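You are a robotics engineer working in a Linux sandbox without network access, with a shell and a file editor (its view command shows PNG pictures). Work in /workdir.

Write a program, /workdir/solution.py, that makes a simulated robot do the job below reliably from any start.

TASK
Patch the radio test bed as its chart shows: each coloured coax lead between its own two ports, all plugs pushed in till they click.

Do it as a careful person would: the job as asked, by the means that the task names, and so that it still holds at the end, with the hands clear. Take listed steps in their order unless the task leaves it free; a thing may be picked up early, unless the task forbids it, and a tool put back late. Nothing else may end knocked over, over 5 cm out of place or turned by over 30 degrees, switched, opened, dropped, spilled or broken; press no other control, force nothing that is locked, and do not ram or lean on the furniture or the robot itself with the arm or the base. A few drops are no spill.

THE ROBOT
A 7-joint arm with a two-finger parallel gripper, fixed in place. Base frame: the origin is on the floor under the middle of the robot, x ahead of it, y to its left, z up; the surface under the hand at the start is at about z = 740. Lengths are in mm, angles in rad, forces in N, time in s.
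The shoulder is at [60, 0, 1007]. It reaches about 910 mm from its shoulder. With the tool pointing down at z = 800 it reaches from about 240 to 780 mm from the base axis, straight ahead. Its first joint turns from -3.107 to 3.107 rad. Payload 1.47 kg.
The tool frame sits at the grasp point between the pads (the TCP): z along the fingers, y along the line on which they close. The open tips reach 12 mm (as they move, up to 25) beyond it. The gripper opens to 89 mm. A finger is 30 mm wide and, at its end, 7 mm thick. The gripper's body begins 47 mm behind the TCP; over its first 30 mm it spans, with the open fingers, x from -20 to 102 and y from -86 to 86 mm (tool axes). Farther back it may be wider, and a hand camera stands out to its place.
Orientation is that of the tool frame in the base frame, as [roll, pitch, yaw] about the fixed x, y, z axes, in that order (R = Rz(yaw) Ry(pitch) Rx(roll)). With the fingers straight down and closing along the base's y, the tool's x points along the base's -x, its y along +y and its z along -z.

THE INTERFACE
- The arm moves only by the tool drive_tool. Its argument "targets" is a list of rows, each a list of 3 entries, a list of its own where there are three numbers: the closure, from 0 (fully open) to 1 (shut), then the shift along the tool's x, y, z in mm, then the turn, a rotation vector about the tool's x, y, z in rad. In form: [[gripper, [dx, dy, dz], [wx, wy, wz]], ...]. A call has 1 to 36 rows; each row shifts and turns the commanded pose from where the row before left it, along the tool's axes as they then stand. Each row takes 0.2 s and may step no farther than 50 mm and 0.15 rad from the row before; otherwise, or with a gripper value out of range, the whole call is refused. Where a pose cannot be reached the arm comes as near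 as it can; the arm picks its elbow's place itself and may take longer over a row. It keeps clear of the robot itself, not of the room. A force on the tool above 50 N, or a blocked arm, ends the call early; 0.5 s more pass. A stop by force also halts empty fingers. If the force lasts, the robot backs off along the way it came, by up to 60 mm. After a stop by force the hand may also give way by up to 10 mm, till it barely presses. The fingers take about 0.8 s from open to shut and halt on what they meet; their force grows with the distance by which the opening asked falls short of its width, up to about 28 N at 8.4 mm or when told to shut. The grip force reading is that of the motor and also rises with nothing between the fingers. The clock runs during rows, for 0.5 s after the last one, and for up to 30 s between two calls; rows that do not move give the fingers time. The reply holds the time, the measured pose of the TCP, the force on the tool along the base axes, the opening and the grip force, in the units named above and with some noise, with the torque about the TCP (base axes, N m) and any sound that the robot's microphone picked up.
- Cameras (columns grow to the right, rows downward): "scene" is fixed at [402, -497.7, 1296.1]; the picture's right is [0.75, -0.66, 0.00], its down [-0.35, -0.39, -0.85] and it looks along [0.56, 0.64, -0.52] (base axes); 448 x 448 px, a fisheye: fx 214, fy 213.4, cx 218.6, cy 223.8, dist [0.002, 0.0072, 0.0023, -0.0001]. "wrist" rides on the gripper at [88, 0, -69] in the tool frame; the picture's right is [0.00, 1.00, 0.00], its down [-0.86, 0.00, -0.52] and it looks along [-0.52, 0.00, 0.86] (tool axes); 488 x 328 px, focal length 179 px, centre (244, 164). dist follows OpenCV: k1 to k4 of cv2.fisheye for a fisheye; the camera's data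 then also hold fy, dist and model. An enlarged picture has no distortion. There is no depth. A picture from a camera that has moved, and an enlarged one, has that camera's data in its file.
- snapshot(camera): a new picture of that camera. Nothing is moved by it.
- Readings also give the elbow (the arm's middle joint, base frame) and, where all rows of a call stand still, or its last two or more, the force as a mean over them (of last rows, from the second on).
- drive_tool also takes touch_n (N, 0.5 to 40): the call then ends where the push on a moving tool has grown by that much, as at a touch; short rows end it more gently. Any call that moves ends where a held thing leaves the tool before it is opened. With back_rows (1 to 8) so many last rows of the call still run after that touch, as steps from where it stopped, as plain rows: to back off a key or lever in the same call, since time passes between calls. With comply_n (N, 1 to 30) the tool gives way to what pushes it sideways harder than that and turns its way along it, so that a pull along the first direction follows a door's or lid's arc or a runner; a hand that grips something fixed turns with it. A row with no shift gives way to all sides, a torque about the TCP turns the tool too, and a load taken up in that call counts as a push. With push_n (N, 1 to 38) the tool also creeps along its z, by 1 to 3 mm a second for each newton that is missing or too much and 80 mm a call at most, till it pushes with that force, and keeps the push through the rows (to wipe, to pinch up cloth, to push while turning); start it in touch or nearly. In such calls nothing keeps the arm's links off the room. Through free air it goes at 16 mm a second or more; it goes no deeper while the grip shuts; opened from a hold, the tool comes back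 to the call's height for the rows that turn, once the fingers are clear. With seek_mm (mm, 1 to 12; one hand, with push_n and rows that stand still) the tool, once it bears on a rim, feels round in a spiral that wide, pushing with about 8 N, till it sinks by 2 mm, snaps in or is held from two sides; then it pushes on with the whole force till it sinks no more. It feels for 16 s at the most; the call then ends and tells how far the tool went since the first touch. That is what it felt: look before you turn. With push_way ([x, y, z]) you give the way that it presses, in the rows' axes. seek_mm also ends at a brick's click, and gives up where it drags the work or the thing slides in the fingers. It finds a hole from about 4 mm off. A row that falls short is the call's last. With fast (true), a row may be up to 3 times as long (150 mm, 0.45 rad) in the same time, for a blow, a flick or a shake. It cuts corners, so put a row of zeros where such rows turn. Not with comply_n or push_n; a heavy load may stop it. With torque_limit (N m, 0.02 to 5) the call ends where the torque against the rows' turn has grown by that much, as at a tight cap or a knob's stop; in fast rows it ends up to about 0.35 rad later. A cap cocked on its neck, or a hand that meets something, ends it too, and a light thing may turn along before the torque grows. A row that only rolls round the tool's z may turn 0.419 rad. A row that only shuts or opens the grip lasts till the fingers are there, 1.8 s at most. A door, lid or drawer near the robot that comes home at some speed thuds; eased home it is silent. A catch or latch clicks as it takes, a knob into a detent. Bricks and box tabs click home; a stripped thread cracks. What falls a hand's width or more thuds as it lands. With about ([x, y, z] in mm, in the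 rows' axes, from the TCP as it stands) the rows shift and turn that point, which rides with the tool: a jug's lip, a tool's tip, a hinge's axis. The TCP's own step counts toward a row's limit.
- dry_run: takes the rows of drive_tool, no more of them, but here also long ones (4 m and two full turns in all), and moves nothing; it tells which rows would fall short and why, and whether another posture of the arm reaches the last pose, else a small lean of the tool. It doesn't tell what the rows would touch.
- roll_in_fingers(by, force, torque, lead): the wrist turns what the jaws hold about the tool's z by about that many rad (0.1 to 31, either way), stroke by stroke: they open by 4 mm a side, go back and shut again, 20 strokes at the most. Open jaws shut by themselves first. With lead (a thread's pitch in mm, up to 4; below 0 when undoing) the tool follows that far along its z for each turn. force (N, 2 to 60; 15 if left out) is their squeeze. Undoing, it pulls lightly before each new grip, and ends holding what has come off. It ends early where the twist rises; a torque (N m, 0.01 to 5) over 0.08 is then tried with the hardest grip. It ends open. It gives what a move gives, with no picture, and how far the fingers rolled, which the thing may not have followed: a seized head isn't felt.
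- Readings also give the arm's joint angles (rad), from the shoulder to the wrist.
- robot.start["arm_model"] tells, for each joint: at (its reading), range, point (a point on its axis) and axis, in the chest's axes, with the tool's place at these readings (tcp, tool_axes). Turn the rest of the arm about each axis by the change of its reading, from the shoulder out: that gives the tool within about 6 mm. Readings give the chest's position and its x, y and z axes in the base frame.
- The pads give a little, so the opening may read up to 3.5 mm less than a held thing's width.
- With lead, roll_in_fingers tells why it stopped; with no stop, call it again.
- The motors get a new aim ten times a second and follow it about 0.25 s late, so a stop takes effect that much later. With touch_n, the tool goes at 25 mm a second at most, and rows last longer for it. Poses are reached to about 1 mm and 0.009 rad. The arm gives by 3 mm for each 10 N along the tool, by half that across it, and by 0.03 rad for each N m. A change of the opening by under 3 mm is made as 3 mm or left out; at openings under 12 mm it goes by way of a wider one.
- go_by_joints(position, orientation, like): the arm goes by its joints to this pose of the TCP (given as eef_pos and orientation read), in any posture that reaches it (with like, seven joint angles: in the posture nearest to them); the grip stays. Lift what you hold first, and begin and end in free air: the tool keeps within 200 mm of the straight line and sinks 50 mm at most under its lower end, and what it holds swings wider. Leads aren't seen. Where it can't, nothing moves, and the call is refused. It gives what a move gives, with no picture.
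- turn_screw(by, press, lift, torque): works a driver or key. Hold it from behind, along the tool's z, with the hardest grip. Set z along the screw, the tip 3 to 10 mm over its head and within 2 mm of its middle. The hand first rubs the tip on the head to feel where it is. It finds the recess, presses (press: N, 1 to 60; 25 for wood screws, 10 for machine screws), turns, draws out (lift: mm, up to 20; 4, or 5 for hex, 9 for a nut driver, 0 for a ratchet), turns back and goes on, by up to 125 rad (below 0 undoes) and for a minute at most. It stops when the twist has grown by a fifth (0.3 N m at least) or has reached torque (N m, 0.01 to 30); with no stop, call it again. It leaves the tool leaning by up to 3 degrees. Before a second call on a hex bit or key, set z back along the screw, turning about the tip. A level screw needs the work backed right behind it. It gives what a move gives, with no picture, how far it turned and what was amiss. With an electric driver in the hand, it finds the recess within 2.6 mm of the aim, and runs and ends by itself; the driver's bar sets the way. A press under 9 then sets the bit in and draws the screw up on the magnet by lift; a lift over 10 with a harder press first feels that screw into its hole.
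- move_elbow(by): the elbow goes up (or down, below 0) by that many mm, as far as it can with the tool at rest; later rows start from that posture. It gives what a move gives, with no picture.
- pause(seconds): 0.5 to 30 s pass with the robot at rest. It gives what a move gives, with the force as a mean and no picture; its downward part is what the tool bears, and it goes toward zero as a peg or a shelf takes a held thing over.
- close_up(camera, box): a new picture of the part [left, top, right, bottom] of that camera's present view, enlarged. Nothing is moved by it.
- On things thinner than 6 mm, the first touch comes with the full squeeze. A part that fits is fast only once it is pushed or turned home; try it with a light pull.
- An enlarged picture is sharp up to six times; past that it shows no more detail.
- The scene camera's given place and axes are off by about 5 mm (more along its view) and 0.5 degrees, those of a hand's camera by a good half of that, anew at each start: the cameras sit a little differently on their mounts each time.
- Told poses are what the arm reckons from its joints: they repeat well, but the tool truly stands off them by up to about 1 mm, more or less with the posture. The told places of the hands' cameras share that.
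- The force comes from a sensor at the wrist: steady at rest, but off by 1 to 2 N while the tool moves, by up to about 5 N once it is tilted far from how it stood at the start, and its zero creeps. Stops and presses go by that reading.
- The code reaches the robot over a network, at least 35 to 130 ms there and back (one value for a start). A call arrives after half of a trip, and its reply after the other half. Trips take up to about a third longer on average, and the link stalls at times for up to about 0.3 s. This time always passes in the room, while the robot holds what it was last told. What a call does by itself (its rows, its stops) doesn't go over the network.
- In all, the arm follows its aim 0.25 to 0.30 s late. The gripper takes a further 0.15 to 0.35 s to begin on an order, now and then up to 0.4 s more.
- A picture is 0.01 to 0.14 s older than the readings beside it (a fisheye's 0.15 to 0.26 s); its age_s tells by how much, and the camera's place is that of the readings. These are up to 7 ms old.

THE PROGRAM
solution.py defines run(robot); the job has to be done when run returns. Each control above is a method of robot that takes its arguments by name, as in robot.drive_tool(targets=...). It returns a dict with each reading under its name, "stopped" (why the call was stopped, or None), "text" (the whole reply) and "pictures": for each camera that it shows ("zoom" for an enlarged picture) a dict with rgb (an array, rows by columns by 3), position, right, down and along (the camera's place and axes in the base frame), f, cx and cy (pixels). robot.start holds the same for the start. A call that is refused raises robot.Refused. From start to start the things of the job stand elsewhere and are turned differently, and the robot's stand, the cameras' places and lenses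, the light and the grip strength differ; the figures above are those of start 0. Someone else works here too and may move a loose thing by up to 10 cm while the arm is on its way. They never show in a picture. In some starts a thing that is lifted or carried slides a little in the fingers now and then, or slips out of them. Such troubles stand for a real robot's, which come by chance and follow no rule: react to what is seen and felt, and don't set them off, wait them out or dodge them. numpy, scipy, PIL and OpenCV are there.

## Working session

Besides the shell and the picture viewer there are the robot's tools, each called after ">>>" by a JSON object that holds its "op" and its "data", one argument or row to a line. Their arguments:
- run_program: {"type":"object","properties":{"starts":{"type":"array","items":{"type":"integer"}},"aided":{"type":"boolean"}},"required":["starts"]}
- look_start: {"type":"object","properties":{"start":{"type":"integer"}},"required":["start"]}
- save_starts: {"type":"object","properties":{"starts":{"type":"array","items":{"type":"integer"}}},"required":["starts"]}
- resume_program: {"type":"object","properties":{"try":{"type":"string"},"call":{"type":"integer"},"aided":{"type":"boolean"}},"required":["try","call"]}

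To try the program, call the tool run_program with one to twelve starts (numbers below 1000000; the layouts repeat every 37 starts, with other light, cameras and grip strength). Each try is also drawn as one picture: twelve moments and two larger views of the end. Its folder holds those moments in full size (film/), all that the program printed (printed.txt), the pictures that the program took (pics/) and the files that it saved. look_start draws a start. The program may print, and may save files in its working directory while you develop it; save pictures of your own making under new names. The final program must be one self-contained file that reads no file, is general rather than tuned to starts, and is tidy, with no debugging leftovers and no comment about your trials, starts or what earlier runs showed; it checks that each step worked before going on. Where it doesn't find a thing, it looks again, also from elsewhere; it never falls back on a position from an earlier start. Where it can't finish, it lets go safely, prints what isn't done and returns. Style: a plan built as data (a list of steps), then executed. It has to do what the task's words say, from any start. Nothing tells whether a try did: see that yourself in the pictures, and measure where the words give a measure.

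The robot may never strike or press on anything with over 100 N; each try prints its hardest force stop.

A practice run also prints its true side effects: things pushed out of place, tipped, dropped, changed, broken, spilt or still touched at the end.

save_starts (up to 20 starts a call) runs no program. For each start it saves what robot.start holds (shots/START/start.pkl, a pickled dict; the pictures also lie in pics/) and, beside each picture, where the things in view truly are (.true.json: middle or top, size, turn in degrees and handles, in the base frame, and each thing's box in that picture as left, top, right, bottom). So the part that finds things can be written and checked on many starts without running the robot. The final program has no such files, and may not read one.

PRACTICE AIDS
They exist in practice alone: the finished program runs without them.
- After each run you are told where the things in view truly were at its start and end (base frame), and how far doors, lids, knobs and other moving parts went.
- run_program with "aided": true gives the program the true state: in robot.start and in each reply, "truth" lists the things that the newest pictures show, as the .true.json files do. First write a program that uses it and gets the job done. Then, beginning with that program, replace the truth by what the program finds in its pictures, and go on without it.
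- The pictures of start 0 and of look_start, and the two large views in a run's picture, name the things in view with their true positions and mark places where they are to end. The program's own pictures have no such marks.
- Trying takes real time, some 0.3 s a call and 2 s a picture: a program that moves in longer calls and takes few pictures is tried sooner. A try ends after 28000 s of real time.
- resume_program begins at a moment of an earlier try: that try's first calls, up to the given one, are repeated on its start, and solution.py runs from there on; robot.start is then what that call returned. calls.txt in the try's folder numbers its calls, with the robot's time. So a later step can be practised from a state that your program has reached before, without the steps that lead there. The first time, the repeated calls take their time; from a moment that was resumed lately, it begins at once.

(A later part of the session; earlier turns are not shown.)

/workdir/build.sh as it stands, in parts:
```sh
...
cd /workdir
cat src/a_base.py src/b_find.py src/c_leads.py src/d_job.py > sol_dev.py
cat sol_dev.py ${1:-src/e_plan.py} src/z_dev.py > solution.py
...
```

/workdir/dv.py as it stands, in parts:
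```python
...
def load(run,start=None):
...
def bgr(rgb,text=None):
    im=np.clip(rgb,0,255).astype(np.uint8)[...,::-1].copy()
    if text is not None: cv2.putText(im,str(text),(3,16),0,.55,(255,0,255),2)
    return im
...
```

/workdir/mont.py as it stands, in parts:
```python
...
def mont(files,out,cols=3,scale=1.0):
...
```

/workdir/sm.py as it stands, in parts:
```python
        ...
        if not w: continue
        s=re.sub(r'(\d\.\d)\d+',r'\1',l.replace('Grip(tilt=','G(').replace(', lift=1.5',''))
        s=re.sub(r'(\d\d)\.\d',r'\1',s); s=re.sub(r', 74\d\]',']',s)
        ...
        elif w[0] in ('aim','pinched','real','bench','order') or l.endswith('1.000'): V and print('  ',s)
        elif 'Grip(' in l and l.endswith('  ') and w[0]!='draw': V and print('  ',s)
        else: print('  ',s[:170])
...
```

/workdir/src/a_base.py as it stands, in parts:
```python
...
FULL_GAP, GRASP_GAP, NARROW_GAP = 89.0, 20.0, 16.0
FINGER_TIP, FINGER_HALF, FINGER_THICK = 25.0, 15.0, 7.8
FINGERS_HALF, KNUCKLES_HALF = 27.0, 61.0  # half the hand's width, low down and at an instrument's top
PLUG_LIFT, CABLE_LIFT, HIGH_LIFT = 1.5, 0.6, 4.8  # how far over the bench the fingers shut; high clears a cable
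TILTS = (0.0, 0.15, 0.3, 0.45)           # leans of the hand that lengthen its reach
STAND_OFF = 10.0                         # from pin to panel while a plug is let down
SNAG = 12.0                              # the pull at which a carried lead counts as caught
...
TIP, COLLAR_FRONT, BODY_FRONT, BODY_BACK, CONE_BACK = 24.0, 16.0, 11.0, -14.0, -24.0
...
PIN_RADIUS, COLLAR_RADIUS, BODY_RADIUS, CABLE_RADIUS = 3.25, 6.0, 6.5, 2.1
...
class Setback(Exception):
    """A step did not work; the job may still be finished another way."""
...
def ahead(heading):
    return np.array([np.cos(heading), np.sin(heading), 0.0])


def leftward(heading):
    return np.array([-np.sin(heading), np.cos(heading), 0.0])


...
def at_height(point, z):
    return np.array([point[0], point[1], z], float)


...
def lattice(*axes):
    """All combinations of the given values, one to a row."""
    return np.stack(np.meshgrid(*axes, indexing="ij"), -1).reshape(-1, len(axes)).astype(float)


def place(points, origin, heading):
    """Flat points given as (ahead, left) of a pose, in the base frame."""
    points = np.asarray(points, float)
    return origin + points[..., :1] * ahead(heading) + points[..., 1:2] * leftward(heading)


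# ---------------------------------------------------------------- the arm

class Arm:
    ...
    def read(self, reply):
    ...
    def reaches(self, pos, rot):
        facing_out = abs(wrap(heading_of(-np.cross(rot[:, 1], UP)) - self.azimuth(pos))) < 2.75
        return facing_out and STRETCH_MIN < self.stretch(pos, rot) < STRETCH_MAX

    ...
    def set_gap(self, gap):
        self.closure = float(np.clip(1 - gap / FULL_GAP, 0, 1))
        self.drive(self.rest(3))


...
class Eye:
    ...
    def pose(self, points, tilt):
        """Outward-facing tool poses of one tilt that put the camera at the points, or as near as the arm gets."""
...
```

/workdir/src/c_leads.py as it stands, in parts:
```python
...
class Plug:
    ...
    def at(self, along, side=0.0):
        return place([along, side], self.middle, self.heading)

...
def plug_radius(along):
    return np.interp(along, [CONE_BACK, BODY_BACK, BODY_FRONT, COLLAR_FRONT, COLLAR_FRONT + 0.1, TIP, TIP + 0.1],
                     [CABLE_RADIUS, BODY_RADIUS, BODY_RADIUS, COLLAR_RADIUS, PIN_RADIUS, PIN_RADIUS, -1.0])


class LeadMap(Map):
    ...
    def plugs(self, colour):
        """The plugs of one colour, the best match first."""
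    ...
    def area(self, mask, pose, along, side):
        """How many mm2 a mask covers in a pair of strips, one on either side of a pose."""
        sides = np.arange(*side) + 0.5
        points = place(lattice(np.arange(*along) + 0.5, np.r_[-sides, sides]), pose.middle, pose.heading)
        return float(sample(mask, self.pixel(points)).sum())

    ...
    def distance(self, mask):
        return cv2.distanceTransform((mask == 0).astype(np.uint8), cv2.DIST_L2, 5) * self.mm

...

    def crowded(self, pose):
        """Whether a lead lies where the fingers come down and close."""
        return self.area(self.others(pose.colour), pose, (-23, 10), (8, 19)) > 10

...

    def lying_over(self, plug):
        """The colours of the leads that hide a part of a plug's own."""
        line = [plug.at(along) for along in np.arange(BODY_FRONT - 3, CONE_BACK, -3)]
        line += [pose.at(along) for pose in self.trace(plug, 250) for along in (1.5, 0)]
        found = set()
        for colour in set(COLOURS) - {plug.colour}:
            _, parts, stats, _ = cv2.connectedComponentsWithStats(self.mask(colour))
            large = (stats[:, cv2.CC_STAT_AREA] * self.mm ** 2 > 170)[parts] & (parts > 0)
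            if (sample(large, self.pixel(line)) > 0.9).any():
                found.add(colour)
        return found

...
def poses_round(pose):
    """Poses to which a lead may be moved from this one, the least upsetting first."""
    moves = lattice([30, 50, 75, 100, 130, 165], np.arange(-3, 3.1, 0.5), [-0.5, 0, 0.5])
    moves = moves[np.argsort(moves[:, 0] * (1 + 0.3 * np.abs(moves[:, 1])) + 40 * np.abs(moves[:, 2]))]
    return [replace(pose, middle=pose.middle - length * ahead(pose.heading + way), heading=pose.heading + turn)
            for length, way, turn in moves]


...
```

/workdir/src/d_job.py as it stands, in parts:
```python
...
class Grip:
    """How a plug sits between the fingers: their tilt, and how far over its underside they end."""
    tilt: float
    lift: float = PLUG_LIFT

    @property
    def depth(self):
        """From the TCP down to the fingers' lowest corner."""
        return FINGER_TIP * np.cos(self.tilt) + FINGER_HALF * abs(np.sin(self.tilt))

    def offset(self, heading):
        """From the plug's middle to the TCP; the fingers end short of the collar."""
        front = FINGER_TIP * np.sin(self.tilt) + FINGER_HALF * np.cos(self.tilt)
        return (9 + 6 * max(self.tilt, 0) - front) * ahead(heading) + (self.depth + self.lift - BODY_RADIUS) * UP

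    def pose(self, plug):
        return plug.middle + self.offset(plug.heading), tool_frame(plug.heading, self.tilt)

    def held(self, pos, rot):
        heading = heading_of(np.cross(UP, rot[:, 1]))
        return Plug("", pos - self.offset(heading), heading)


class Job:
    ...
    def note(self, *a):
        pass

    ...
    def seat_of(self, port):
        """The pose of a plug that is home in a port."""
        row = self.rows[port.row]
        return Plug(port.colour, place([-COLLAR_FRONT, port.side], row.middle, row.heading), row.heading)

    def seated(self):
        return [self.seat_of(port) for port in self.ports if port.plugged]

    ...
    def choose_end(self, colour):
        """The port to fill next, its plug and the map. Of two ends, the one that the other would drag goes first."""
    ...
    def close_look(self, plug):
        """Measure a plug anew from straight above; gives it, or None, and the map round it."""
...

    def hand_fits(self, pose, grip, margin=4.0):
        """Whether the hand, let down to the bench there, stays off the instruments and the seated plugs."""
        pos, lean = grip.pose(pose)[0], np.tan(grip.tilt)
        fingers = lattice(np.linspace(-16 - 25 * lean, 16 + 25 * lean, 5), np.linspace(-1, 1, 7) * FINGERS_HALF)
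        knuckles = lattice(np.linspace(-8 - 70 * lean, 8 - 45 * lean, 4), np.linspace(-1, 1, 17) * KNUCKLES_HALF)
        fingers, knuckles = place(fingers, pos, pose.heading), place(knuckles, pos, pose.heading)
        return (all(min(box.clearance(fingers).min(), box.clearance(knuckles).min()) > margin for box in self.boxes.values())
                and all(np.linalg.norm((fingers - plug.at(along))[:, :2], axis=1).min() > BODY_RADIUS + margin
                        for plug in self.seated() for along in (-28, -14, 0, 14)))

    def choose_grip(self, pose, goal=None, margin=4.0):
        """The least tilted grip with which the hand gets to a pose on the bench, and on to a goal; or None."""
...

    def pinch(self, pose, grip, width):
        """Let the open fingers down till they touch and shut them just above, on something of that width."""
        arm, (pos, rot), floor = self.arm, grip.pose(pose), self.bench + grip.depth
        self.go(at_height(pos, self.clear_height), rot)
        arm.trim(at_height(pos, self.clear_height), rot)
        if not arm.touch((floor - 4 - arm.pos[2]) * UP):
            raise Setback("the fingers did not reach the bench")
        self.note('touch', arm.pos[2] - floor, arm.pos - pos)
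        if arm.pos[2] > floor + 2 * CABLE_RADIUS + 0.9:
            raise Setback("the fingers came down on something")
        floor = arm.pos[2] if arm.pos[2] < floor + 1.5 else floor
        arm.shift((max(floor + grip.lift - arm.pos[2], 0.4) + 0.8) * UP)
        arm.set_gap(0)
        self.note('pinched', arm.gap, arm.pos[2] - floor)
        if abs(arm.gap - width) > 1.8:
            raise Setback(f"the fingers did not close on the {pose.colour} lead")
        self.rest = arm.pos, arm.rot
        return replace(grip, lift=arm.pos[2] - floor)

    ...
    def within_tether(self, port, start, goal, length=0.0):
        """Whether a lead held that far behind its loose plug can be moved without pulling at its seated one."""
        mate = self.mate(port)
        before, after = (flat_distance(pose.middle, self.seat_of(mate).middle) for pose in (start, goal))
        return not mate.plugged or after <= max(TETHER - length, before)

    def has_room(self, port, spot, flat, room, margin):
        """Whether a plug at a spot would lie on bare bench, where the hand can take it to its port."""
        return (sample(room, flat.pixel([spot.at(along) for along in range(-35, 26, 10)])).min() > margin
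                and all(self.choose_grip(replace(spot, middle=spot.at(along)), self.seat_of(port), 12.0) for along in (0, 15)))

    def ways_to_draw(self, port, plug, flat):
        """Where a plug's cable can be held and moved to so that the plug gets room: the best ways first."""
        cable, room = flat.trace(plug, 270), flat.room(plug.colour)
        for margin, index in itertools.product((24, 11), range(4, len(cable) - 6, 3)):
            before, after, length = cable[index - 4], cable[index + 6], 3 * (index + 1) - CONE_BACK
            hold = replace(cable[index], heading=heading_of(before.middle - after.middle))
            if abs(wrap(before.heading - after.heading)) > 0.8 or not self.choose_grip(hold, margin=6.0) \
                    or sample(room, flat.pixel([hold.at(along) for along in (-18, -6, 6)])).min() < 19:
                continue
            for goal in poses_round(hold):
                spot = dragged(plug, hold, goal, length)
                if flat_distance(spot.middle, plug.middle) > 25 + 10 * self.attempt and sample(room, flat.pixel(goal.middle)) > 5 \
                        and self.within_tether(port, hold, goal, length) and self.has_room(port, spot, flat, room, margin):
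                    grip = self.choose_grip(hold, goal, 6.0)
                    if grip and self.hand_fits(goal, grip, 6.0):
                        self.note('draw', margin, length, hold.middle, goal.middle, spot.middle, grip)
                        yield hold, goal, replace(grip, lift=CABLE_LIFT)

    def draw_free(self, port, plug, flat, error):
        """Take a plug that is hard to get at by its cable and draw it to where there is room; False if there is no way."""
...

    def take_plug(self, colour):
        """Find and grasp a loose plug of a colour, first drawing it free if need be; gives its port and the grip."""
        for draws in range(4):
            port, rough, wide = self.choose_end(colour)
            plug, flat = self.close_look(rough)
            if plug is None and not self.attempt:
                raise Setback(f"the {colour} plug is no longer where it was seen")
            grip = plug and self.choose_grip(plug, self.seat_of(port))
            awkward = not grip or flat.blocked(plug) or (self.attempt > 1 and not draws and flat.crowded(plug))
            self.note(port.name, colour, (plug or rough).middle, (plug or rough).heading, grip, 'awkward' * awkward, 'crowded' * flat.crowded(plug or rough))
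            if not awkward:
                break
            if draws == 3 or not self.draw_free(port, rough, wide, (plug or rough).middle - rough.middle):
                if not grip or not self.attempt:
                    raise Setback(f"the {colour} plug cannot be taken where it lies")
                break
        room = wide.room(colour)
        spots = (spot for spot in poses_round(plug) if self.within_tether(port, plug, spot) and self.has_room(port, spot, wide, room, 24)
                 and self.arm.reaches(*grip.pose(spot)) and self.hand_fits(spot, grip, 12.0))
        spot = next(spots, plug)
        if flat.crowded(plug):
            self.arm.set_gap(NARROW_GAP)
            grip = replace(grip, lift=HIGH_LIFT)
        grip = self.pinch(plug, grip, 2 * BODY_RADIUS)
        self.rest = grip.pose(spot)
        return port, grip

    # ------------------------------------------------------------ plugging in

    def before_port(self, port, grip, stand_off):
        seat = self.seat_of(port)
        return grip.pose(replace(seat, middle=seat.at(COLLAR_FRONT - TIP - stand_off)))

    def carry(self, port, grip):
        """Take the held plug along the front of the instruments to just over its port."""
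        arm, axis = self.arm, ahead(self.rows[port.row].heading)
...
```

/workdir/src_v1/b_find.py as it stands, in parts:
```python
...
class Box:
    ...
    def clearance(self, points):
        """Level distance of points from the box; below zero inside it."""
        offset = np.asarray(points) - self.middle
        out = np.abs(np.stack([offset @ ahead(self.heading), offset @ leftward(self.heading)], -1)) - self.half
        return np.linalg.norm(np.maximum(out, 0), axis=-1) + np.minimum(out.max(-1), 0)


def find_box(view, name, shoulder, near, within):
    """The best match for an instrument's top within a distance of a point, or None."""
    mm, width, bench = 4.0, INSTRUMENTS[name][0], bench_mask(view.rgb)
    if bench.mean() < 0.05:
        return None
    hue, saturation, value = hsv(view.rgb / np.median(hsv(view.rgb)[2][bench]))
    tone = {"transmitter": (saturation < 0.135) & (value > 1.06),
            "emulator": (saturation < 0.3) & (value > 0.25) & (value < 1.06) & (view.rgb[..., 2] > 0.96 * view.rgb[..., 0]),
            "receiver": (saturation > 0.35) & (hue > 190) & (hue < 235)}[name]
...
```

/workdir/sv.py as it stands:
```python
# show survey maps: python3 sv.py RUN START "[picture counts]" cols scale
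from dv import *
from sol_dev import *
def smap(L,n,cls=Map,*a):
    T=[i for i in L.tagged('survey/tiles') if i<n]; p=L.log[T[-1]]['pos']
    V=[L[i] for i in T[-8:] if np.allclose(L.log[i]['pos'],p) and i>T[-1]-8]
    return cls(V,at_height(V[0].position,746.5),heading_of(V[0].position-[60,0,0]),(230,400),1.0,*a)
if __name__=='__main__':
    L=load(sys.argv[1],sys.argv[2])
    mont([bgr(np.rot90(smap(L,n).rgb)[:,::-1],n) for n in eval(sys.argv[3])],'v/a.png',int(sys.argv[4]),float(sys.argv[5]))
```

>>> {"op": "run_program", "data": {
  "starts": [0,9,10,11,12,13,14,15]
}}

```text
start 0: the program ran to its end; ended at 692 s after 502 calls; force stops 0; side effects: none; picture: runs/017_start0/film.png
truly, at the start (base frame, mm): red coax lead middle [138.0, 576.0, 743.0]; red coax plug middle [94.0, 748.0, 746.0], turned -14.0 degrees; red coax plug middle [284.0, 475.0, 746.0], turned -96.0 degrees; yellow coax lead middle [86.0, 293.0, 740.0]; yellow coax plug middle [12.0, 454.0, 746.0], turned -4.0 degrees; yellow coax plug middle [247.0, 219.0, 746.0], turned -86.0 degrees; blue coax lead middle [108.0, 396.0, 743.0]; blue coax plug middle [38.0, 558.0, 746.0], turned -5.0 degrees; blue coax plug middle [268.0, 319.0, 746.0], turned -87.0 degrees; green coax lead middle [424.0, 204.0, 745.0]; green coax plug middle [339.0, 356.0, 746.0], turned -2.0 degrees; orange coax lead middle [402.0, 84.0, 743.0]; orange coax plug middle [329.0, 245.0, 746.0], turned -4.0 degrees; orange coax plug middle [564.0, 11.0, 746.0], turned -86.0 degrees; purple coax lead middle [499.0, 140.0, 743.0]; purple coax plug middle [438.0, 308.0, 746.0], turned -7.0 degrees
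truly, at the end (base frame, mm): red coax lead middle [198.0, 490.0, 764.0]; red coax plug middle [154.0, 638.0, 779.0], turned -37.0 degrees; red coax plug middle [344.0, 462.0, 780.0], turned -42.0 degrees; yellow coax lead middle [186.0, 478.0, 762.0]; yellow coax plug middle [188.0, 610.0, 780.0], turned -39.0 degrees; yellow coax plug middle [311.0, 490.0, 780.0], turned -40.0 degrees; blue coax lead middle [241.0, 440.0, 763.0]; blue coax plug middle [223.0, 583.0, 780.0], turned -39.0 degrees; blue coax plug middle [378.0, 431.0, 779.0], turned -41.0 degrees; green coax lead middle [448.0, 237.0, 765.0]; green coax plug middle [436.0, 383.0, 780.0], turned -41.0 degrees; green coax plug middle [589.0, 207.0, 779.0], turned -53.0 degrees; orange coax lead middle [479.0, 203.0, 768.0]; orange coax plug middle [470.0, 354.0, 780.0], turned -40.0 degrees; orange coax plug middle [617.0, 171.0, 780.0], turned -52.0 degrees; purple coax lead middle [458.0, 216.0, 761.0]
[]

start 9: the program ran to its end; ended at 650 s after 446 calls; force stops 0; side effects: none; picture: runs/017_start9/film.png
truly, at the start (base frame, mm): red coax lead middle [262.0, 357.0, 743.0]; red coax plug middle [164.0, 504.0, 746.0], turned 5.0 degrees; red coax plug middle [433.0, 310.0, 746.0], turned -77.0 degrees; yellow coax lead middle [183.0, 432.0, 747.0]; yellow coax plug middle [68.0, 563.0, 746.0], turned 13.0 degrees; yellow coax plug middle [361.0, 407.0, 746.0], turned -69.0 degrees; blue coax lead middle [204.0, 328.0, 743.0]; blue coax plug middle [108.0, 477.0, 746.0], turned 4.0 degrees; blue coax plug middle [374.0, 279.0, 746.0], turned -78.0 degrees; green coax lead middle [565.0, 81.0, 743.0]; green coax plug middle [498.0, 245.0, 746.0], turned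 -6.0 degrees; orange coax lead middle [411.0, 12.0, 743.0]; orange coax plug middle [349.0, 178.0, 746.0], turned -8.0 degrees; orange coax plug middle [566.0, -73.0, 746.0], turned -90.0 degrees; purple coax lead middle [494.0, 34.0, 743.0]; purple coax plug middle [423.0, 196.0, 746.0], turned -5.0 degrees
truly, at the end (base frame, mm): red coax lead middle [274.0, 406.0, 766.0]; red coax plug middle [234.0, 548.0, 780.0], turned -30.0 degrees; red coax plug middle [421.0, 403.0, 780.0], turned -45.0 degrees; yellow coax lead middle [267.0, 405.0, 760.0]; yellow coax plug middle [273.0, 525.0, 779.0], turned -32.0 degrees; yellow coax plug middle [390.0, 434.0, 780.0], turned -44.0 degrees; blue coax lead middle [321.0, 363.0, 766.0]; blue coax plug middle [312.0, 503.0, 780.0], turned -30.0 degrees; blue coax plug middle [453.0, 371.0, 780.0], turned -44.0 degrees; green coax lead middle [513.0, 170.0, 761.0]; green coax plug middle [506.0, 317.0, 779.0], turned -44.0 degrees; green coax plug middle [653.0, 131.0, 779.0], turned -55.0 degrees; orange coax lead middle [541.0, 135.0, 768.0]; orange coax plug middle [537.0, 285.0, 780.0], turned -45.0 degrees; orange coax plug middle [680.0, 95.0, 780.0], turned -55.0 degrees; purple coax lead middle [520.0, 148.0, 761.0]
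[]

start 10: the program ran to its end; ended at 680 s after 453 calls; force stops 0; side effects: none; picture: runs/017_start10/film.png
truly, at the start (base frame, mm): red coax lead middle [225.0, 402.0, 743.0]; red coax plug middle [152.0, 564.0, 746.0], turned -4.0 degrees; red coax plug middle [387.0, 329.0, 746.0], turned -86.0 degrees; yellow coax lead middle [153.0, 441.0, 745.0]; yellow coax plug middle [41.0, 574.0, 746.0], turned 8.0 degrees; yellow coax plug middle [330.0, 421.0, 746.0], turned -70.0 degrees; blue coax lead middle [191.0, 367.0, 743.0]; blue coax plug middle [117.0, 529.0, 746.0], turned -3.0 degrees; blue coax plug middle [352.0, 294.0, 746.0], turned -86.0 degrees; green coax lead middle [544.0, 84.0, 743.0]; green coax plug middle [470.0, 245.0, 746.0], turned -4.0 degrees; green coax plug middle [705.0, 11.0, 746.0], turned -86.0 degrees; orange coax lead middle [443.0, -33.0, 743.0]; orange coax plug middle [343.0, 114.0, 746.0], turned 6.0 degrees; orange coax plug middle [614.0, -78.0, 746.0], turned -76.0 degrees; purple coax lead middle [508.0, 49.0, 743.0]
truly, at the end (base frame, mm): red coax lead middle [261.0, 400.0, 766.0]; red coax plug middle [220.0, 549.0, 780.0], turned -32.0 degrees; red coax plug middle [405.0, 381.0, 780.0], turned -40.0 degrees; yellow coax lead middle [253.0, 392.0, 759.0]; yellow coax plug middle [257.0, 525.0, 779.0], turned -34.0 degrees; yellow coax plug middle [370.0, 409.0, 779.0], turned -38.0 degrees; blue coax lead middle [308.0, 355.0, 767.0]; blue coax plug middle [295.0, 500.0, 780.0], turned -33.0 degrees; blue coax plug middle [440.0, 352.0, 780.0], turned -39.0 degrees; green coax lead middle [512.0, 155.0, 760.0]; green coax plug middle [497.0, 304.0, 779.0], turned -39.0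 degrees; green coax plug middle [654.0, 119.0, 779.0], turned -56.0 degrees; orange coax lead middle [541.0, 123.0, 767.0]; orange coax plug middle [533.0, 276.0, 780.0], turned -39.0 degrees; orange coax plug middle [681.0, 83.0, 780.0], turned -55.0 degrees; purple coax lead middle [521.0, 136.0, 760.0]
[]

start 11: the program ran to its end; ended at 699 s after 489 calls; force stops 0; side effects: none; picture: runs/017_start11/film.png
truly, at the start (base frame, mm): red coax lead middle [388.0, 156.0, 746.0]; red coax plug middle [422.0, 325.0, 746.0], turned -40.0 degrees; red coax plug middle [471.0, -3.0, 746.0], turned -122.0 degrees; yellow coax lead middle [272.0, 217.0, 743.0]; yellow coax plug middle [331.0, 384.0, 746.0], turned -48.0 degrees; yellow coax plug middle [337.0, 52.0, 746.0], turned -130.0 degrees; blue coax lead middle [344.0, 225.0, 743.0]; blue coax plug middle [406.0, 391.0, 746.0], turned -49.0 degrees; blue coax plug middle [406.0, 59.0, 746.0], turned -131.0 degrees; green coax lead middle [433.0, -292.0, 743.0]; green coax plug middle [455.0, -116.0, 746.0], turned -36.0 degrees; green coax plug middle [532.0, -440.0, 746.0], turned -118.0 degrees; orange coax lead middle [222.0, -173.0, 741.0]; orange coax plug middle [295.0, -11.0, 746.0], turned -53.0 degrees; orange coax plug middle [273.0, -342.0, 746.0], turned -135.0 degrees; purple coax lead middle [314.0, -242.0, 743.0]
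truly, at the end (base frame, mm): red coax lead middle [431.0, 213.0, 762.0]; red coax plug middle [509.0, 343.0, 779.0], turned -74.0 degrees; red coax plug middle [512.0, 87.0, 780.0], turned -87.0 degrees; yellow coax lead middle [418.0, 208.0, 764.0]; yellow coax plug middle [521.0, 300.0, 780.0], turned -75.0 degrees; yellow coax plug middle [508.0, 132.0, 780.0], turned -86.0 degrees; blue coax lead middle [433.0, 143.0, 763.0]; blue coax plug middle [533.0, 257.0, 780.0], turned -75.0 degrees; blue coax plug middle [515.0, 42.0, 779.0], turned -86.0 degrees; green coax lead middle [437.0, -167.0, 763.0]; green coax plug middle [519.0, -34.0, 779.0], turned -83.0 degrees; green coax plug middle [510.0, -295.0, 779.0], turned -88.0 degrees; orange coax lead middle [440.0, -212.0, 771.0]; orange coax plug middle [523.0, -78.0, 780.0], turned -86.0 degrees; orange coax plug middle [513.0, -341.0, 780.0], turned -87.0 degrees; purple coax lead middle [416.0, -188.0, 760.0]
[]

start 12: the program ran to its end; ended at 696 s after 516 calls; force stops 0; side effects: none; picture: runs/017_start12/film.png
truly, at the start (base frame, mm): red coax lead middle [211.0, 469.0, 745.0]; red coax plug middle [375.0, 388.0, 746.0], turned -92.0 degrees; blue coax lead middle [166.0, 500.0, 743.0]; blue coax plug middle [344.0, 472.0, 746.0], turned -75.0 degrees; green coax lead middle [610.0, 163.0, 743.0]; green coax plug middle [495.0, 298.0, 746.0], turned 12.0 degrees; green coax plug middle [785.0, 137.0, 746.0], turned -70.0 degrees; orange coax lead middle [408.0, 116.0, 743.0]; orange coax plug middle [349.0, 283.0, 746.0], turned -9.0 degrees; orange coax plug middle [563.0, 29.0, 746.0], turned -91.0 degrees; purple coax lead middle [473.0, 155.0, 743.0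]; purple coax plug middle [400.0, 316.0, 746.0], turned -4.0 degrees; purple coax plug middle [634.0, 81.0, 746.0], turned -86.0 degrees; receiver middle [696.0, 281.0, 774.0], turned -48.0 degrees; channel emulator middle [499.0, 489.0, 774.0], turned -48.0 degrees
truly, at the end (base frame, mm): red coax lead middle [234.0, 509.0, 759.0]; red coax plug middle [215.0, 658.0, 779.0], turned -33.0 degrees; red coax plug middle [372.0, 487.0, 779.0], turned -49.0 degrees; yellow coax lead middle [229.0, 506.0, 761.0]; yellow coax plug middle [254.0, 634.0, 780.0], turned -33.0 degrees; yellow coax plug middle [342.0, 520.0, 779.0], turned -48.0 degrees; blue coax lead middle [278.0, 465.0, 761.0]; blue coax plug middle [291.0, 609.0, 780.0], turned -33.0 degrees; blue coax plug middle [402.0, 453.0, 779.0], turned -48.0 degrees; green coax lead middle [478.0, 252.0, 762.0]; green coax plug middle [452.0, 396.0, 779.0], turned -46.0 degrees; green coax plug middle [624.0, 217.0, 779.0], turned -50.0 degrees; orange coax lead middle [507.0, 218.0, 770.0]; orange coax plug middle [482.0, 364.0, 780.0], turned -47.0 degrees; orange coax plug middle [654.0, 183.0, 780.0], turned -49.0 degrees; purple coax lead middle [480.0, 222.0, 760.0]
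[]

start 13: the program ran to its end; ended at 796 s after 599 calls; force stops 0; side effects: none; picture: runs/017_start13/film.png
truly, at the start (base frame, mm): red coax lead middle [233.0, 411.0, 743.0]; red coax plug middle [156.0, 570.0, 746.0], turned -3.0 degrees; red coax plug middle [396.0, 341.0, 746.0], turned -84.0 degrees; yellow coax lead middle [139.0, 456.0, 744.0]; yellow coax plug middle [67.0, 618.0, 746.0], turned -5.0 degrees; yellow coax plug middle [299.0, 381.0, 747.0], turned -87.0 degrees; blue coax lead middle [178.0, 347.0, 743.0]; blue coax plug middle [105.0, 509.0, 747.0], turned -4.0 degrees; blue coax plug middle [339.0, 273.0, 746.0], turned -86.0 degrees; green coax lead middle [458.0, 29.0, 745.0]; green coax plug middle [348.0, 151.0, 746.0], turned 7.0 degrees; green coax plug middle [623.0, 51.0, 747.0], turned -48.0 degrees; orange coax lead middle [557.0, 23.0, 743.0]; orange coax plug middle [519.0, 195.0, 746.0], turned -16.0 degrees; orange coax plug middle [701.0, -80.0, 746.0], turned -96.0 degrees; purple coax lead middle [487.0, 33.0, 744.0]
truly, at the end (base frame, mm): red coax lead middle [228.0, 425.0, 753.0]; red coax plug middle [206.0, 568.0, 780.0], turned -50.0 degrees; red coax plug middle [386.0, 349.0, 746.0], turned -92.0 degrees; yellow coax lead middle [229.0, 406.0, 761.0]; yellow coax plug middle [235.0, 533.0, 780.0], turned -50.0 degrees; yellow coax plug middle [361.0, 408.0, 780.0], turned -44.0 degrees; blue coax lead middle [281.0, 361.0, 765.0]; blue coax plug middle [263.0, 497.0, 780.0], turned -49.0 degrees; blue coax plug middle [426.0, 346.0, 780.0], turned -45.0 degrees; green coax lead middle [499.0, 151.0, 760.0]; green coax plug middle [479.0, 293.0, 779.0], turned -43.0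 degrees; green coax plug middle [643.0, 124.0, 780.0], turned -52.0 degrees; orange coax lead middle [528.0, 116.0, 767.0]; orange coax plug middle [511.0, 261.0, 780.0], turned -43.0 degrees; orange coax plug middle [672.0, 89.0, 780.0], turned -51.0 degrees; purple coax lead middle [505.0, 125.0, 760.0]
['IN 2']

start 14: the program ran to its end; ended at 699 s after 553 calls; force stops 0; side effects: none; picture: runs/017_start14/film.png
truly, at the start (base frame, mm): red coax lead middle [117.0, 502.0, 743.0]; red coax plug middle [281.0, 435.0, 746.0], turned -84.0 degrees; yellow coax lead middle [110.0, 463.0, 745.0]; yellow coax plug middle [103.0, 641.0, 746.0], turned -25.0 degrees; yellow coax plug middle [231.0, 333.0, 746.0], turned -108.0 degrees; blue coax lead middle [84.0, 474.0, 743.0]; blue coax plug middle [246.0, 400.0, 746.0], turned -87.0 degrees; green coax lead middle [438.0, 190.0, 743.0]; green coax plug middle [364.0, 352.0, 746.0], turned -4.0 degrees; green coax plug middle [599.0, 117.0, 746.0], turned -86.0 degrees; orange coax lead middle [522.0, 105.0, 744.0]; orange coax plug middle [451.0, 265.0, 746.0], turned -4.0 degrees; orange coax plug middle [685.0, 29.0, 746.0], turned -86.0 degrees; purple coax lead middle [439.0, 139.0, 744.0]; purple coax plug middle [414.0, 309.0, 747.0], turned -25.0 degrees; purple coax plug middle [580.0, 34.0, 746.0], turned -98.0 degrees
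truly, at the end (base frame, mm): red coax lead middle [148.0, 508.0, 761.0]; red coax plug middle [111.0, 660.0, 780.0], turned -32.0 degrees; red coax plug middle [292.0, 475.0, 780.0], turned -48.0 degrees; yellow coax lead middle [140.0, 501.0, 760.0]; yellow coax plug middle [149.0, 636.0, 779.0], turned -34.0 degrees; yellow coax plug middle [262.0, 507.0, 779.0], turned -46.0 degrees; blue coax lead middle [192.0, 462.0, 766.0]; blue coax plug middle [188.0, 612.0, 780.0], turned -32.0 degrees; blue coax plug middle [323.0, 442.0, 780.0], turned -47.0 degrees; green coax lead middle [402.0, 210.0, 753.0]; green coax plug middle [369.0, 349.0, 746.0], turned -29.0 degrees; green coax plug middle [547.0, 216.0, 780.0], turned -49.0 degrees; orange coax lead middle [427.0, 214.0, 766.0]; orange coax plug middle [405.0, 354.0, 780.0], turned -47.0 degrees; orange coax plug middle [577.0, 182.0, 780.0], turned -49.0 degrees; purple coax lead middle [403.0, 216.0, 762.0]
['OUT 1']

start 15: the program ran to its end; ended at 648 s after 450 calls; force stops 0; side effects: none; picture: runs/017_start15/film.png
truly, at the start (base frame, mm): red coax lead middle [255.0, 361.0, 743.0]; red coax plug middle [182.0, 522.0, 746.0], turned -4.0 degrees; red coax plug middle [416.0, 287.0, 746.0], turned -86.0 degrees; yellow coax lead middle [114.0, 294.0, 743.0]; yellow coax plug middle [60.0, 462.0, 746.0], turned -11.0 degrees; yellow coax plug middle [266.0, 202.0, 746.0], turned -93.0 degrees; blue coax lead middle [166.0, 367.0, 743.0]; blue coax plug middle [105.0, 533.0, 746.0], turned -8.0 degrees; blue coax plug middle [321.0, 281.0, 746.0], turned -90.0 degrees; green coax lead middle [544.0, 84.0, 743.0]; green coax plug middle [470.0, 245.0, 746.0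], turned -4.0 degrees; green coax plug middle [705.0, 11.0, 746.0], turned -86.0 degrees; orange coax lead middle [437.0, -27.0, 743.0]; orange coax plug middle [359.0, 133.0, 746.0], turned -3.0 degrees; orange coax plug middle [600.0, -96.0, 746.0], turned -84.0 degrees; purple coax lead middle [502.0, 7.0, 743.0]
truly, at the end (base frame, mm): red coax lead middle [256.0, 405.0, 762.0]; red coax plug middle [245.0, 559.0, 780.0], turned -41.0 degrees; red coax plug middle [389.0, 364.0, 780.0], turned -47.0 degrees; yellow coax lead middle [245.0, 397.0, 761.0]; yellow coax plug middle [278.0, 529.0, 780.0], turned -41.0 degrees; yellow coax plug middle [358.0, 396.0, 780.0], turned -45.0 degrees; blue coax lead middle [296.0, 354.0, 763.0]; blue coax plug middle [312.0, 500.0, 780.0], turned -42.0 degrees; blue coax plug middle [420.0, 331.0, 780.0], turned -46.0 degrees; green coax lead middle [507.0, 135.0, 764.0]; green coax plug middle [473.0, 277.0, 780.0], turned -45.0 degrees; green coax plug middle [657.0, 105.0, 780.0], turned -51.0 degrees; orange coax lead middle [535.0, 101.0, 769.0]; orange coax plug middle [503.0, 244.0, 780.0], turned -45.0 degrees; orange coax plug middle [685.0, 69.0, 780.0], turned -50.0 degrees; purple coax lead middle [511.0, 105.0, 761.0]
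[]
```

```bash
cd /workdir && python3 sm.py 17
```

```text
== 017_start0 [180 t692] real time 784.305
   [33 t60] covers {'purple': {'green'}}
   [56 t82] transmitter A red [94, 749] 1.3 None awkward 
   [56 t82] draw 24 66 [83, 685] [46, 620] [69, 682] G(0.4)
   F 14 20 13 15 10 18 13 13 14 17 22 11
== 017_start10 [146 t680] real time 782.701
   [34 t65] covers {'red': {'yellow'}, 'blue': {'yellow'}}
   F 10 19 13 16 11 14 13 19 13 20 15 15
== 017_start11 [164 t699] real time 793.493
   [33 t61] covers {}
   [70 t174] receiver B green [533, -439] -0.4 None awkward 
   [70 t174] draw 24 39 [500, -420] [458, -393] [492, -412] G(0.3)
   F 23 15 12 19 12 12 11 13 12 19 22 12
== 017_start12 [196 t696] real time 796.770
   [34 t64] covers {'blue': {'red'}}
   [116 t321] SETBACK the blue plug is no longer where it was seen
   [129 t334] IN 3 blue [355, 470] 1.1 None awkward crowded
   [129 t334] draw 24 57 [326, 421] [310, 374] [359, 402] G(0.0)
   [154 t448] OUT 3 purple [397, 324] 1.0 G(0.0)  crowded
   F 15 17 22 13 13 15 12 16 15 23 18 11
== 017_start13 [244 t796] real time 890.563
   [33 t63] covers {'red': {'yellow'}, 'yellow': {'blue'}, 'orange': {'green', 'purple'}, 'purple': {'green'}}
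   [85 t313] OUT 2 orange [518, 199] 0.7 None awkward crowded
   [85 t313] draw 11 183 [492, 46] [524, -21] [520, 161] G(0.0)
   [92 t348] OUT 2 orange [479, 144] 1.3 G(0.0) awkward crowded
   [92 t348] draw 24 102 [478, 43] [592, -75] [546, 15] G(0.0)
   [99 t382] OUT 2 orange [530, 58] 1.2 G(0.0)  crowded
   [135 t574] IN 1 yellow [299, 376] 0.6 G(0.0)  crowded
   [146 t639] held -0.2 -1.8 0.6
   [153 t665] IN 2 red [387, 349] -0.0 None awkward 
   [153 t665] SETBACK the red plug cannot be taken where it lies
   [160 t674] IN 2 red [387, 349] -0.0 None awkward 
   [160 t674] SETBACK the red plug cannot be taken where it lies
   [167 t683] IN 2 red [387, 349] -0.0 None awkward 
   [167 t683] SETBACK the red plug cannot be taken where it lies
   [174 t692] IN 2 red [387, 349] -0.0 None awkward 
   [174 t692] SETBACK the red plug cannot be taken where it lies
   [181 t701] IN 2 red [387, 349] -0.0 None awkward 
   [181 t701] SETBACK the red plug cannot be taken where it lies
   [188 t710] IN 2 red [387, 349] -0.0 None awkward 
   [188 t710] SETBACK the red plug cannot be taken where it lies
   [198 t726] covers {'red': {'yellow', 'blue'}}
   [205 t732] IN 2 red [387, 349] -0.0 None awkward 
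   [205 t732] SETBACK the red plug cannot be taken where it lies
   [212 t741] IN 2 red [387, 349] -0.0 None awkward 
   [212 t741] SETBACK the red plug cannot be taken where it lies
   [219 t750] IN 2 red [387, 349] -0.0 None awkward 
   [219 t750] SETBACK the red plug cannot be taken where it lies
   [226 t760] IN 2 red [387, 349] -0.0 None awkward 
   [226 t760] SETBACK the red plug cannot be taken where it lies
   [233 t772] IN 2 red [387, 349] -0.0 None awkward 
   [233 t772] SETBACK the red plug cannot be taken where it lies
   [240 t781] IN 2 red [387, 349] -0.0 None awkward 
   [240 t781] SETBACK the red plug cannot be taken where it lies
   F 13X(-7) 16 13 12 14 11 11 13 18 13 14 12
   inspect -1.0 -0.5 -0.5 0.50 -1.5 0.00 0.50 0.00 -0.5 -2.0 -1.5 -1.5 0.00 -0.5 0.00 -1.0 0.00 0.00 0.00 -1.5 -2.5 -1.5
== 017_start14 [231 t699] real time 802.180
   [34 t65] covers {'red': {'yellow'}, 'blue': {'yellow'}, 'green': {'purple', 'orange'}}
   [59 t168] receiver A purple [581, 34] -0.1 G(0.0)  crowded
   [59 t176] touch 4.0 [0.0, 0.1, -0.8]
   [104 t393] OUT 1 green [369, 350] 1.0 None awkward 
   [104 t393] SETBACK the green plug cannot be taken where it lies
   [111 t402] OUT 1 green [369, 349] 1.0 None awkward 
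   [111 t402] SETBACK the green plug cannot be taken where it lies
   [118 t411] OUT 1 green [369, 350] 1.0 None awkward 
   [118 t411] SETBACK the green plug cannot be taken where it lies
   [143 t507] OUT 1 green [369, 350] 1.0 None awkward 
   [143 t507] SETBACK the green plug cannot be taken where it lies
   [168 t613] OUT 1 green [369, 350] 1.0 None awkward 
   [168 t613] SETBACK the green plug cannot be taken where it lies
   [175 t622] OUT 1 green [369, 349] 1.0 None awkward 
   [175 t622] SETBACK the green plug cannot be taken where it lies
   [185 t635] covers {}
   [192 t641] OUT 1 green [369, 349] 1.0 None awkward 
   [192 t641] SETBACK the green plug cannot be taken where it lies
   [199 t650] OUT 1 green [370, 350] 1.0 None awkward 
   [199 t650] SETBACK the green plug cannot be taken where it lies
   [206 t659] OUT 1 green [369, 350] 1.0 None awkward 
   [206 t659] SETBACK the green plug cannot be taken where it lies
   [213 t668] OUT 1 green [369, 350] 1.0 None awkward 
   [213 t668] SETBACK the green plug cannot be taken where it lies
   [220 t677] OUT 1 green [369, 350] 1.0 None awkward 
   [220 t677] SETBACK the green plug cannot be taken where it lies
   [227 t685] OUT 1 green [369, 350] 1.0 None awkward 
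   [227 t685] SETBACK the green plug cannot be taken where it lies
   F 12 15 13 20 13 13 13 14 22 14 20
   inspect -0.5 -0.5 -2.0 -0.5 -2.0 -2.5 -3.0 -1.5 -1.5 -2.0 -1.0 -1.0 -0.5 -1.5 0.00 -2.5 -2.5 -2.0 -2.0 -2.5 -2.5 -1.0
== 017_start15 [146 t648] real time 759.108
   [34 t65] covers {}
   F 12 12 23 12 11 19 12 22 11 16 13 10
== 017_start9 [145 t650] real time 732.753
   [33 t60] covers {'red': {'yellow'}, 'blue': {'yellow'}}
   F 13 20 12 23 18 11 13 15 12 15 12 17
```

```bash
cd /workdir && cat > mv.py <<'E'
# python3 mv.py RUN "[(start,n),..]" cols scale : survey maps, cropped
from sv import *
ims=[]
for s,n in eval(sys.argv[2]):
    L=load(sys.argv[1],s); im=np.rot90(smap(L,n).rgb)[:,::-1][20:400,100:700]; ims.append(bgr(im,'%d:%d'%(s,n)))
mont(ims,'v/a.png',int(sys.argv[3]),float(sys.argv[4]))
E
python3 mv.py 17 "[(13,143),(13,152),(14,94),(14,103),(12,115),(13,84)]" 3 0.85
```

```text
(no output)
```

View /workdir/v/a.png

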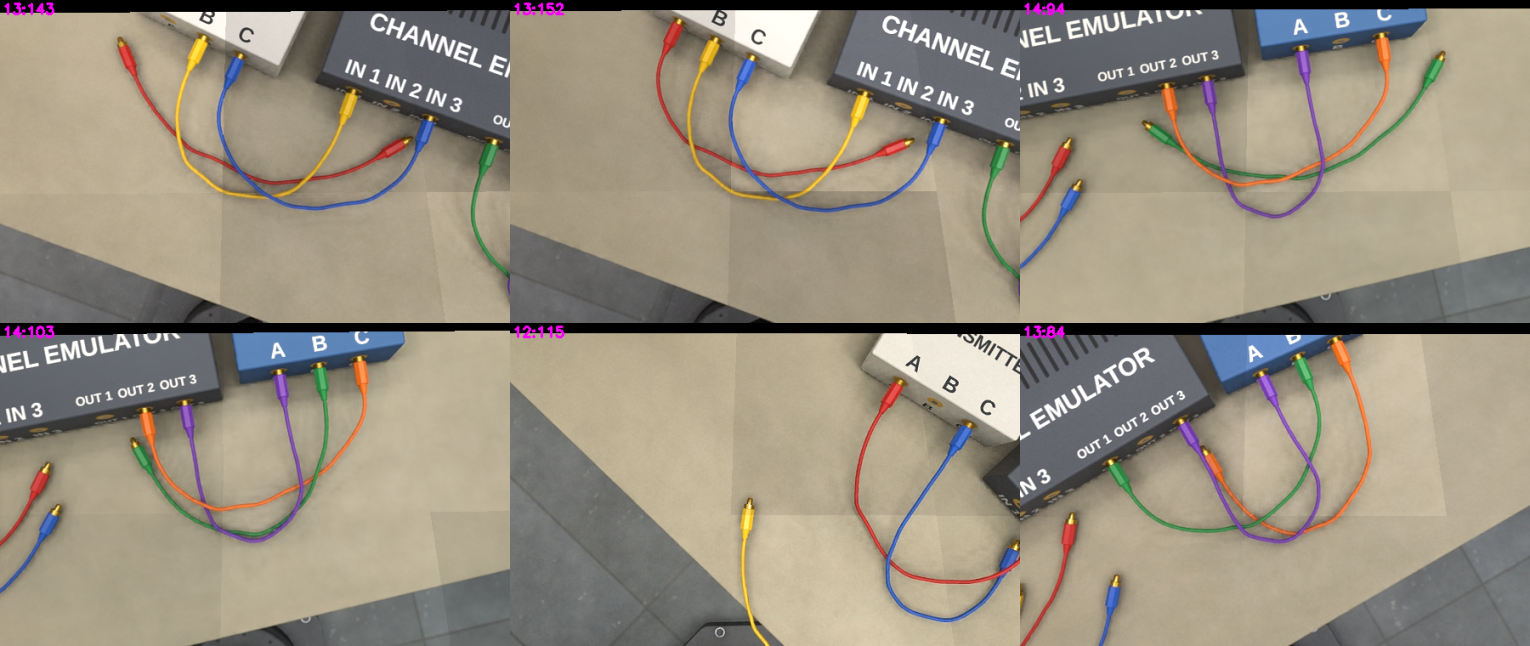

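```bash
cd /workdir && python3 - <<'E'
s=open('src/a_base.py').read()
s=s.replace('''# ---------------------------------------------------------------- the arm
''','''def outside(points, middle, heading, half):
    """Level distance of points from a rectangle; below zero inside it."""
    offset = np.asarray(points) - middle
    out = np.abs(np.stack([offset @ ahead(heading), offset @ leftward(heading)], -1)) - half
    return np.linalg.norm(np.maximum(out, 0), axis=-1) + np.minimum(out.max(-1), 0)


# ---------------------------------------------------------------- the arm
''')
s=s.replace("FINGERS_HALF, KNUCKLES_HALF = 27.0, 61.0","FINGERS_HALF, KNUCKLES_HALF = 26.0, 61.0")
s=s.replace("STAND_OFF = 10.0 ","BACKS = (0.0, 7.0, 13.0)                 # shifts of the fingers towards a plug's cable that gain room\nSTAND_OFF = 10.0 ")
open('src/a_base.py','w').write(s)
s=open('src/b_find.py').read()
a=s.index('        """Level distance of points from the box'); b=s.index('def find_box')
s=s[:a]+'        return outside(points, self.middle, self.heading, self.half)\n\n\n'+s[b:]
open('src/b_find.py','w').write(s)

s=open('src/c_leads.py').read()
a=s.index('    def crowded'); b=s.index('    def lying_over')
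s=s[:a]+'''    def crowded(self, plug, back):
        """Whether a lead lies where the fingers, set back that far on a plug, come down and close."""
        return self.area(self.others(plug.colour), plug, (-23 - back, 10 - back), (8, 19)) > 10

    def blocked(self, plug, back):
        """Whether a lead lies over a plug, or another plug where the fingers would come down."""
        others = self.others(plug.colour)
        over = (self.area(others, plug, (CONE_BACK - 2 - back, BODY_FRONT - 3), (0, 5)) +
                self.area(self.others(plug.colour, "yellow", "orange"), plug, (BODY_FRONT, TIP), (0, 5)))
        return over > 14 or self.area(self.distance(others == 0) > 4.2, plug, (-26 - back, 14 - back), (7, 21)) > 3

'''+s[b:]
open('src/c_leads.py','w').write(s)

s=open('src/d_job.py').read()
s=s.replace('''their tilt, and how far over its underside they end."""
    tilt: float
''','''their tilt, how far back they are set and how far over its underside they end."""
    tilt: float
    back: float = 0.0
''')
s=s.replace("return (9 + 6 * max(self.tilt, 0) - front) * ahead(heading)","return (9 + 6 * self.tilt - front - self.back) * ahead(heading)")
a=s.index('    def hand_fits'); b=s.index('    def pinch')
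s=s[:a]+'''    def hand_fits(self, pose, grip, margin):
        """Whether the hand, let down to the bench there, stays off the instruments and the seated plugs."""
        pos, lean = grip.pose(pose)[0], np.tan(grip.tilt)
        half = np.array([FINGER_HALF + 25 * lean, FINGERS_HALF])
        knuckles = lattice(np.linspace(-8 - 70 * lean, 8 - 45 * lean, 4), np.linspace(-1, 1, 17) * KNUCKLES_HALF)
        hand = place(np.concatenate([half * lattice(*[np.linspace(-1, 1, 5)] * 2), knuckles]), pos, pose.heading)
        along = np.arange(CONE_BACK, COLLAR_FRONT, 5)
        return (all(box.clearance(hand).min() > margin + 1 for box in self.boxes.values())
                and all((outside(plug.middle + np.outer(along, ahead(plug.heading)), pos, pose.heading, half)
                         - plug_radius(along)).min() > margin - 1 for plug in self.seated()))

    def grips(self, pose, goal=None, margin=3.0, backs=(0.0,)):
        """The grips with which the hand gets to a pose on the bench, and on to a goal; the plainest first."""
        for back, tilt in itertools.product(backs, TILTS):
            grip = Grip(tilt, back)
            places = [grip.pose(end) for end in (pose, goal) if end]
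            if all(self.arm.reaches(at_height(pos, z), rot) for pos, rot in places for z in (pos[2], self.clear_height)) \\
                    and self.hand_fits(pose, grip, margin):
                yield grip

'''+s[b:]
s=s.replace("all(self.choose_grip(replace(spot, middle=spot.at(along)), self.seat_of(port), 12.0) for along in (0, 15)))",
            "all(any(self.grips(replace(spot, middle=spot.at(along)), self.seat_of(port), margin / 2)) for along in (0, margin / 2)))")
s=s.replace("or not self.choose_grip(hold, margin=6.0) \\","or not any(self.grips(hold, margin=5.0)) \\")
s=s.replace('''                    grip = self.choose_grip(hold, goal, 6.0)
                    if grip and self.hand_fits(goal, grip, 6.0):
                        self.note('draw', margin, length, hold.middle, goal.middle, spot.middle, grip)
                        yield hold, goal, replace(grip, lift=CABLE_LIFT)
''','''                    for grip in self.grips(hold, goal, 5.0):
                        if self.hand_fits(goal, grip, 5.0):
                            self.note('draw', margin, length, hold.middle, goal.middle, spot.middle, grip)
                            yield hold, goal, replace(grip, lift=CABLE_LIFT)
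''')
a=s.index('    def take_plug'); b=s.index('    # ------------------------------------------------------------ plugging in')
s=s[:a]+'''    def take_plug(self, colour):
        """Find and grasp a loose plug of a colour, first drawing it free if need be; gives its port and the grip."""
        for draws in range(4):
            port, rough, wide = self.choose_end(colour)
            plug, flat = self.close_look(rough)
            if plug is None and not self.attempt:
                raise Setback(f"the {colour} plug is no longer where it was seen")
            possible = list(self.grips(plug, self.seat_of(port), backs=BACKS)) if plug else []
            grips = [grip for grip in possible if not flat.blocked(plug, grip.back)]
            self.note(port.name, colour, (plug or rough).middle, (plug or rough).heading, grips[:1], len(possible), 'crowded' * flat.crowded(plug or rough, grips[0].back if grips else 0))
            if grips and (draws or self.attempt % 2 == 0):
                break
            if draws == 3 or not self.draw_free(port, rough, wide, (plug or rough).middle - rough.middle):
                break
        if not possible:
            raise Setback(f"the {colour} plug cannot be taken where it lies")
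        grips = grips or possible
        grip = [grip for grip in grips if grip.tilt == grips[0].tilt][self.attempt // 2 % len({grip.back for grip in grips if grip.tilt == grips[0].tilt})]
        room = wide.room(colour)
        spots = (spot for spot in poses_round(plug) if self.within_tether(port, plug, spot) and self.has_room(port, spot, wide, room, 24)
                 and self.arm.reaches(*grip.pose(spot)) and self.hand_fits(spot, grip, 12.0))
        spot = next(spots, plug)
        if flat.crowded(plug, grip.back):
            self.arm.set_gap(NARROW_GAP)
            grip = replace(grip, lift=HIGH_LIFT)
        grip = self.pinch(plug, grip, 2 * BODY_RADIUS)
        self.rest = grip.pose(spot)
        return port, grip

'''+s[b:]
s=s.replace('''        grips = grips or possible
        grip = [grip for grip in grips if grip.tilt == grips[0].tilt][self.attempt // 2 % len({grip.back for grip in grips if grip.tilt == grips[0].tilt})]
''','''        grips = [grip for grip in grips or possible if grip.tilt == (grips or possible)[0].tilt]
        grip = grips[self.attempt // 2 % len(grips)]
''')
open('src/d_job.py','w').write(s)
s=open('sm.py').read()
s=s.replace("""l.replace('Grip(tilt=','G(').replace(', lift=1.5','')""","""l.replace('Grip(tilt=','G(').replace(', lift=1.5','').replace(' back=','')""")
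s=s.replace("elif 'Grip(' in l and l.endswith('  ') and w[0]!='draw': V and print('  ',s)","elif 'back=0.0' in l and l.endswith(' ') and w[0]!='draw' or w[0]=='covers': V and print('  ',s)")
open('sm.py','w').write(s)
E
./build.sh; grep -n "choose_grip" solution.py
```

```text
(no output)
```

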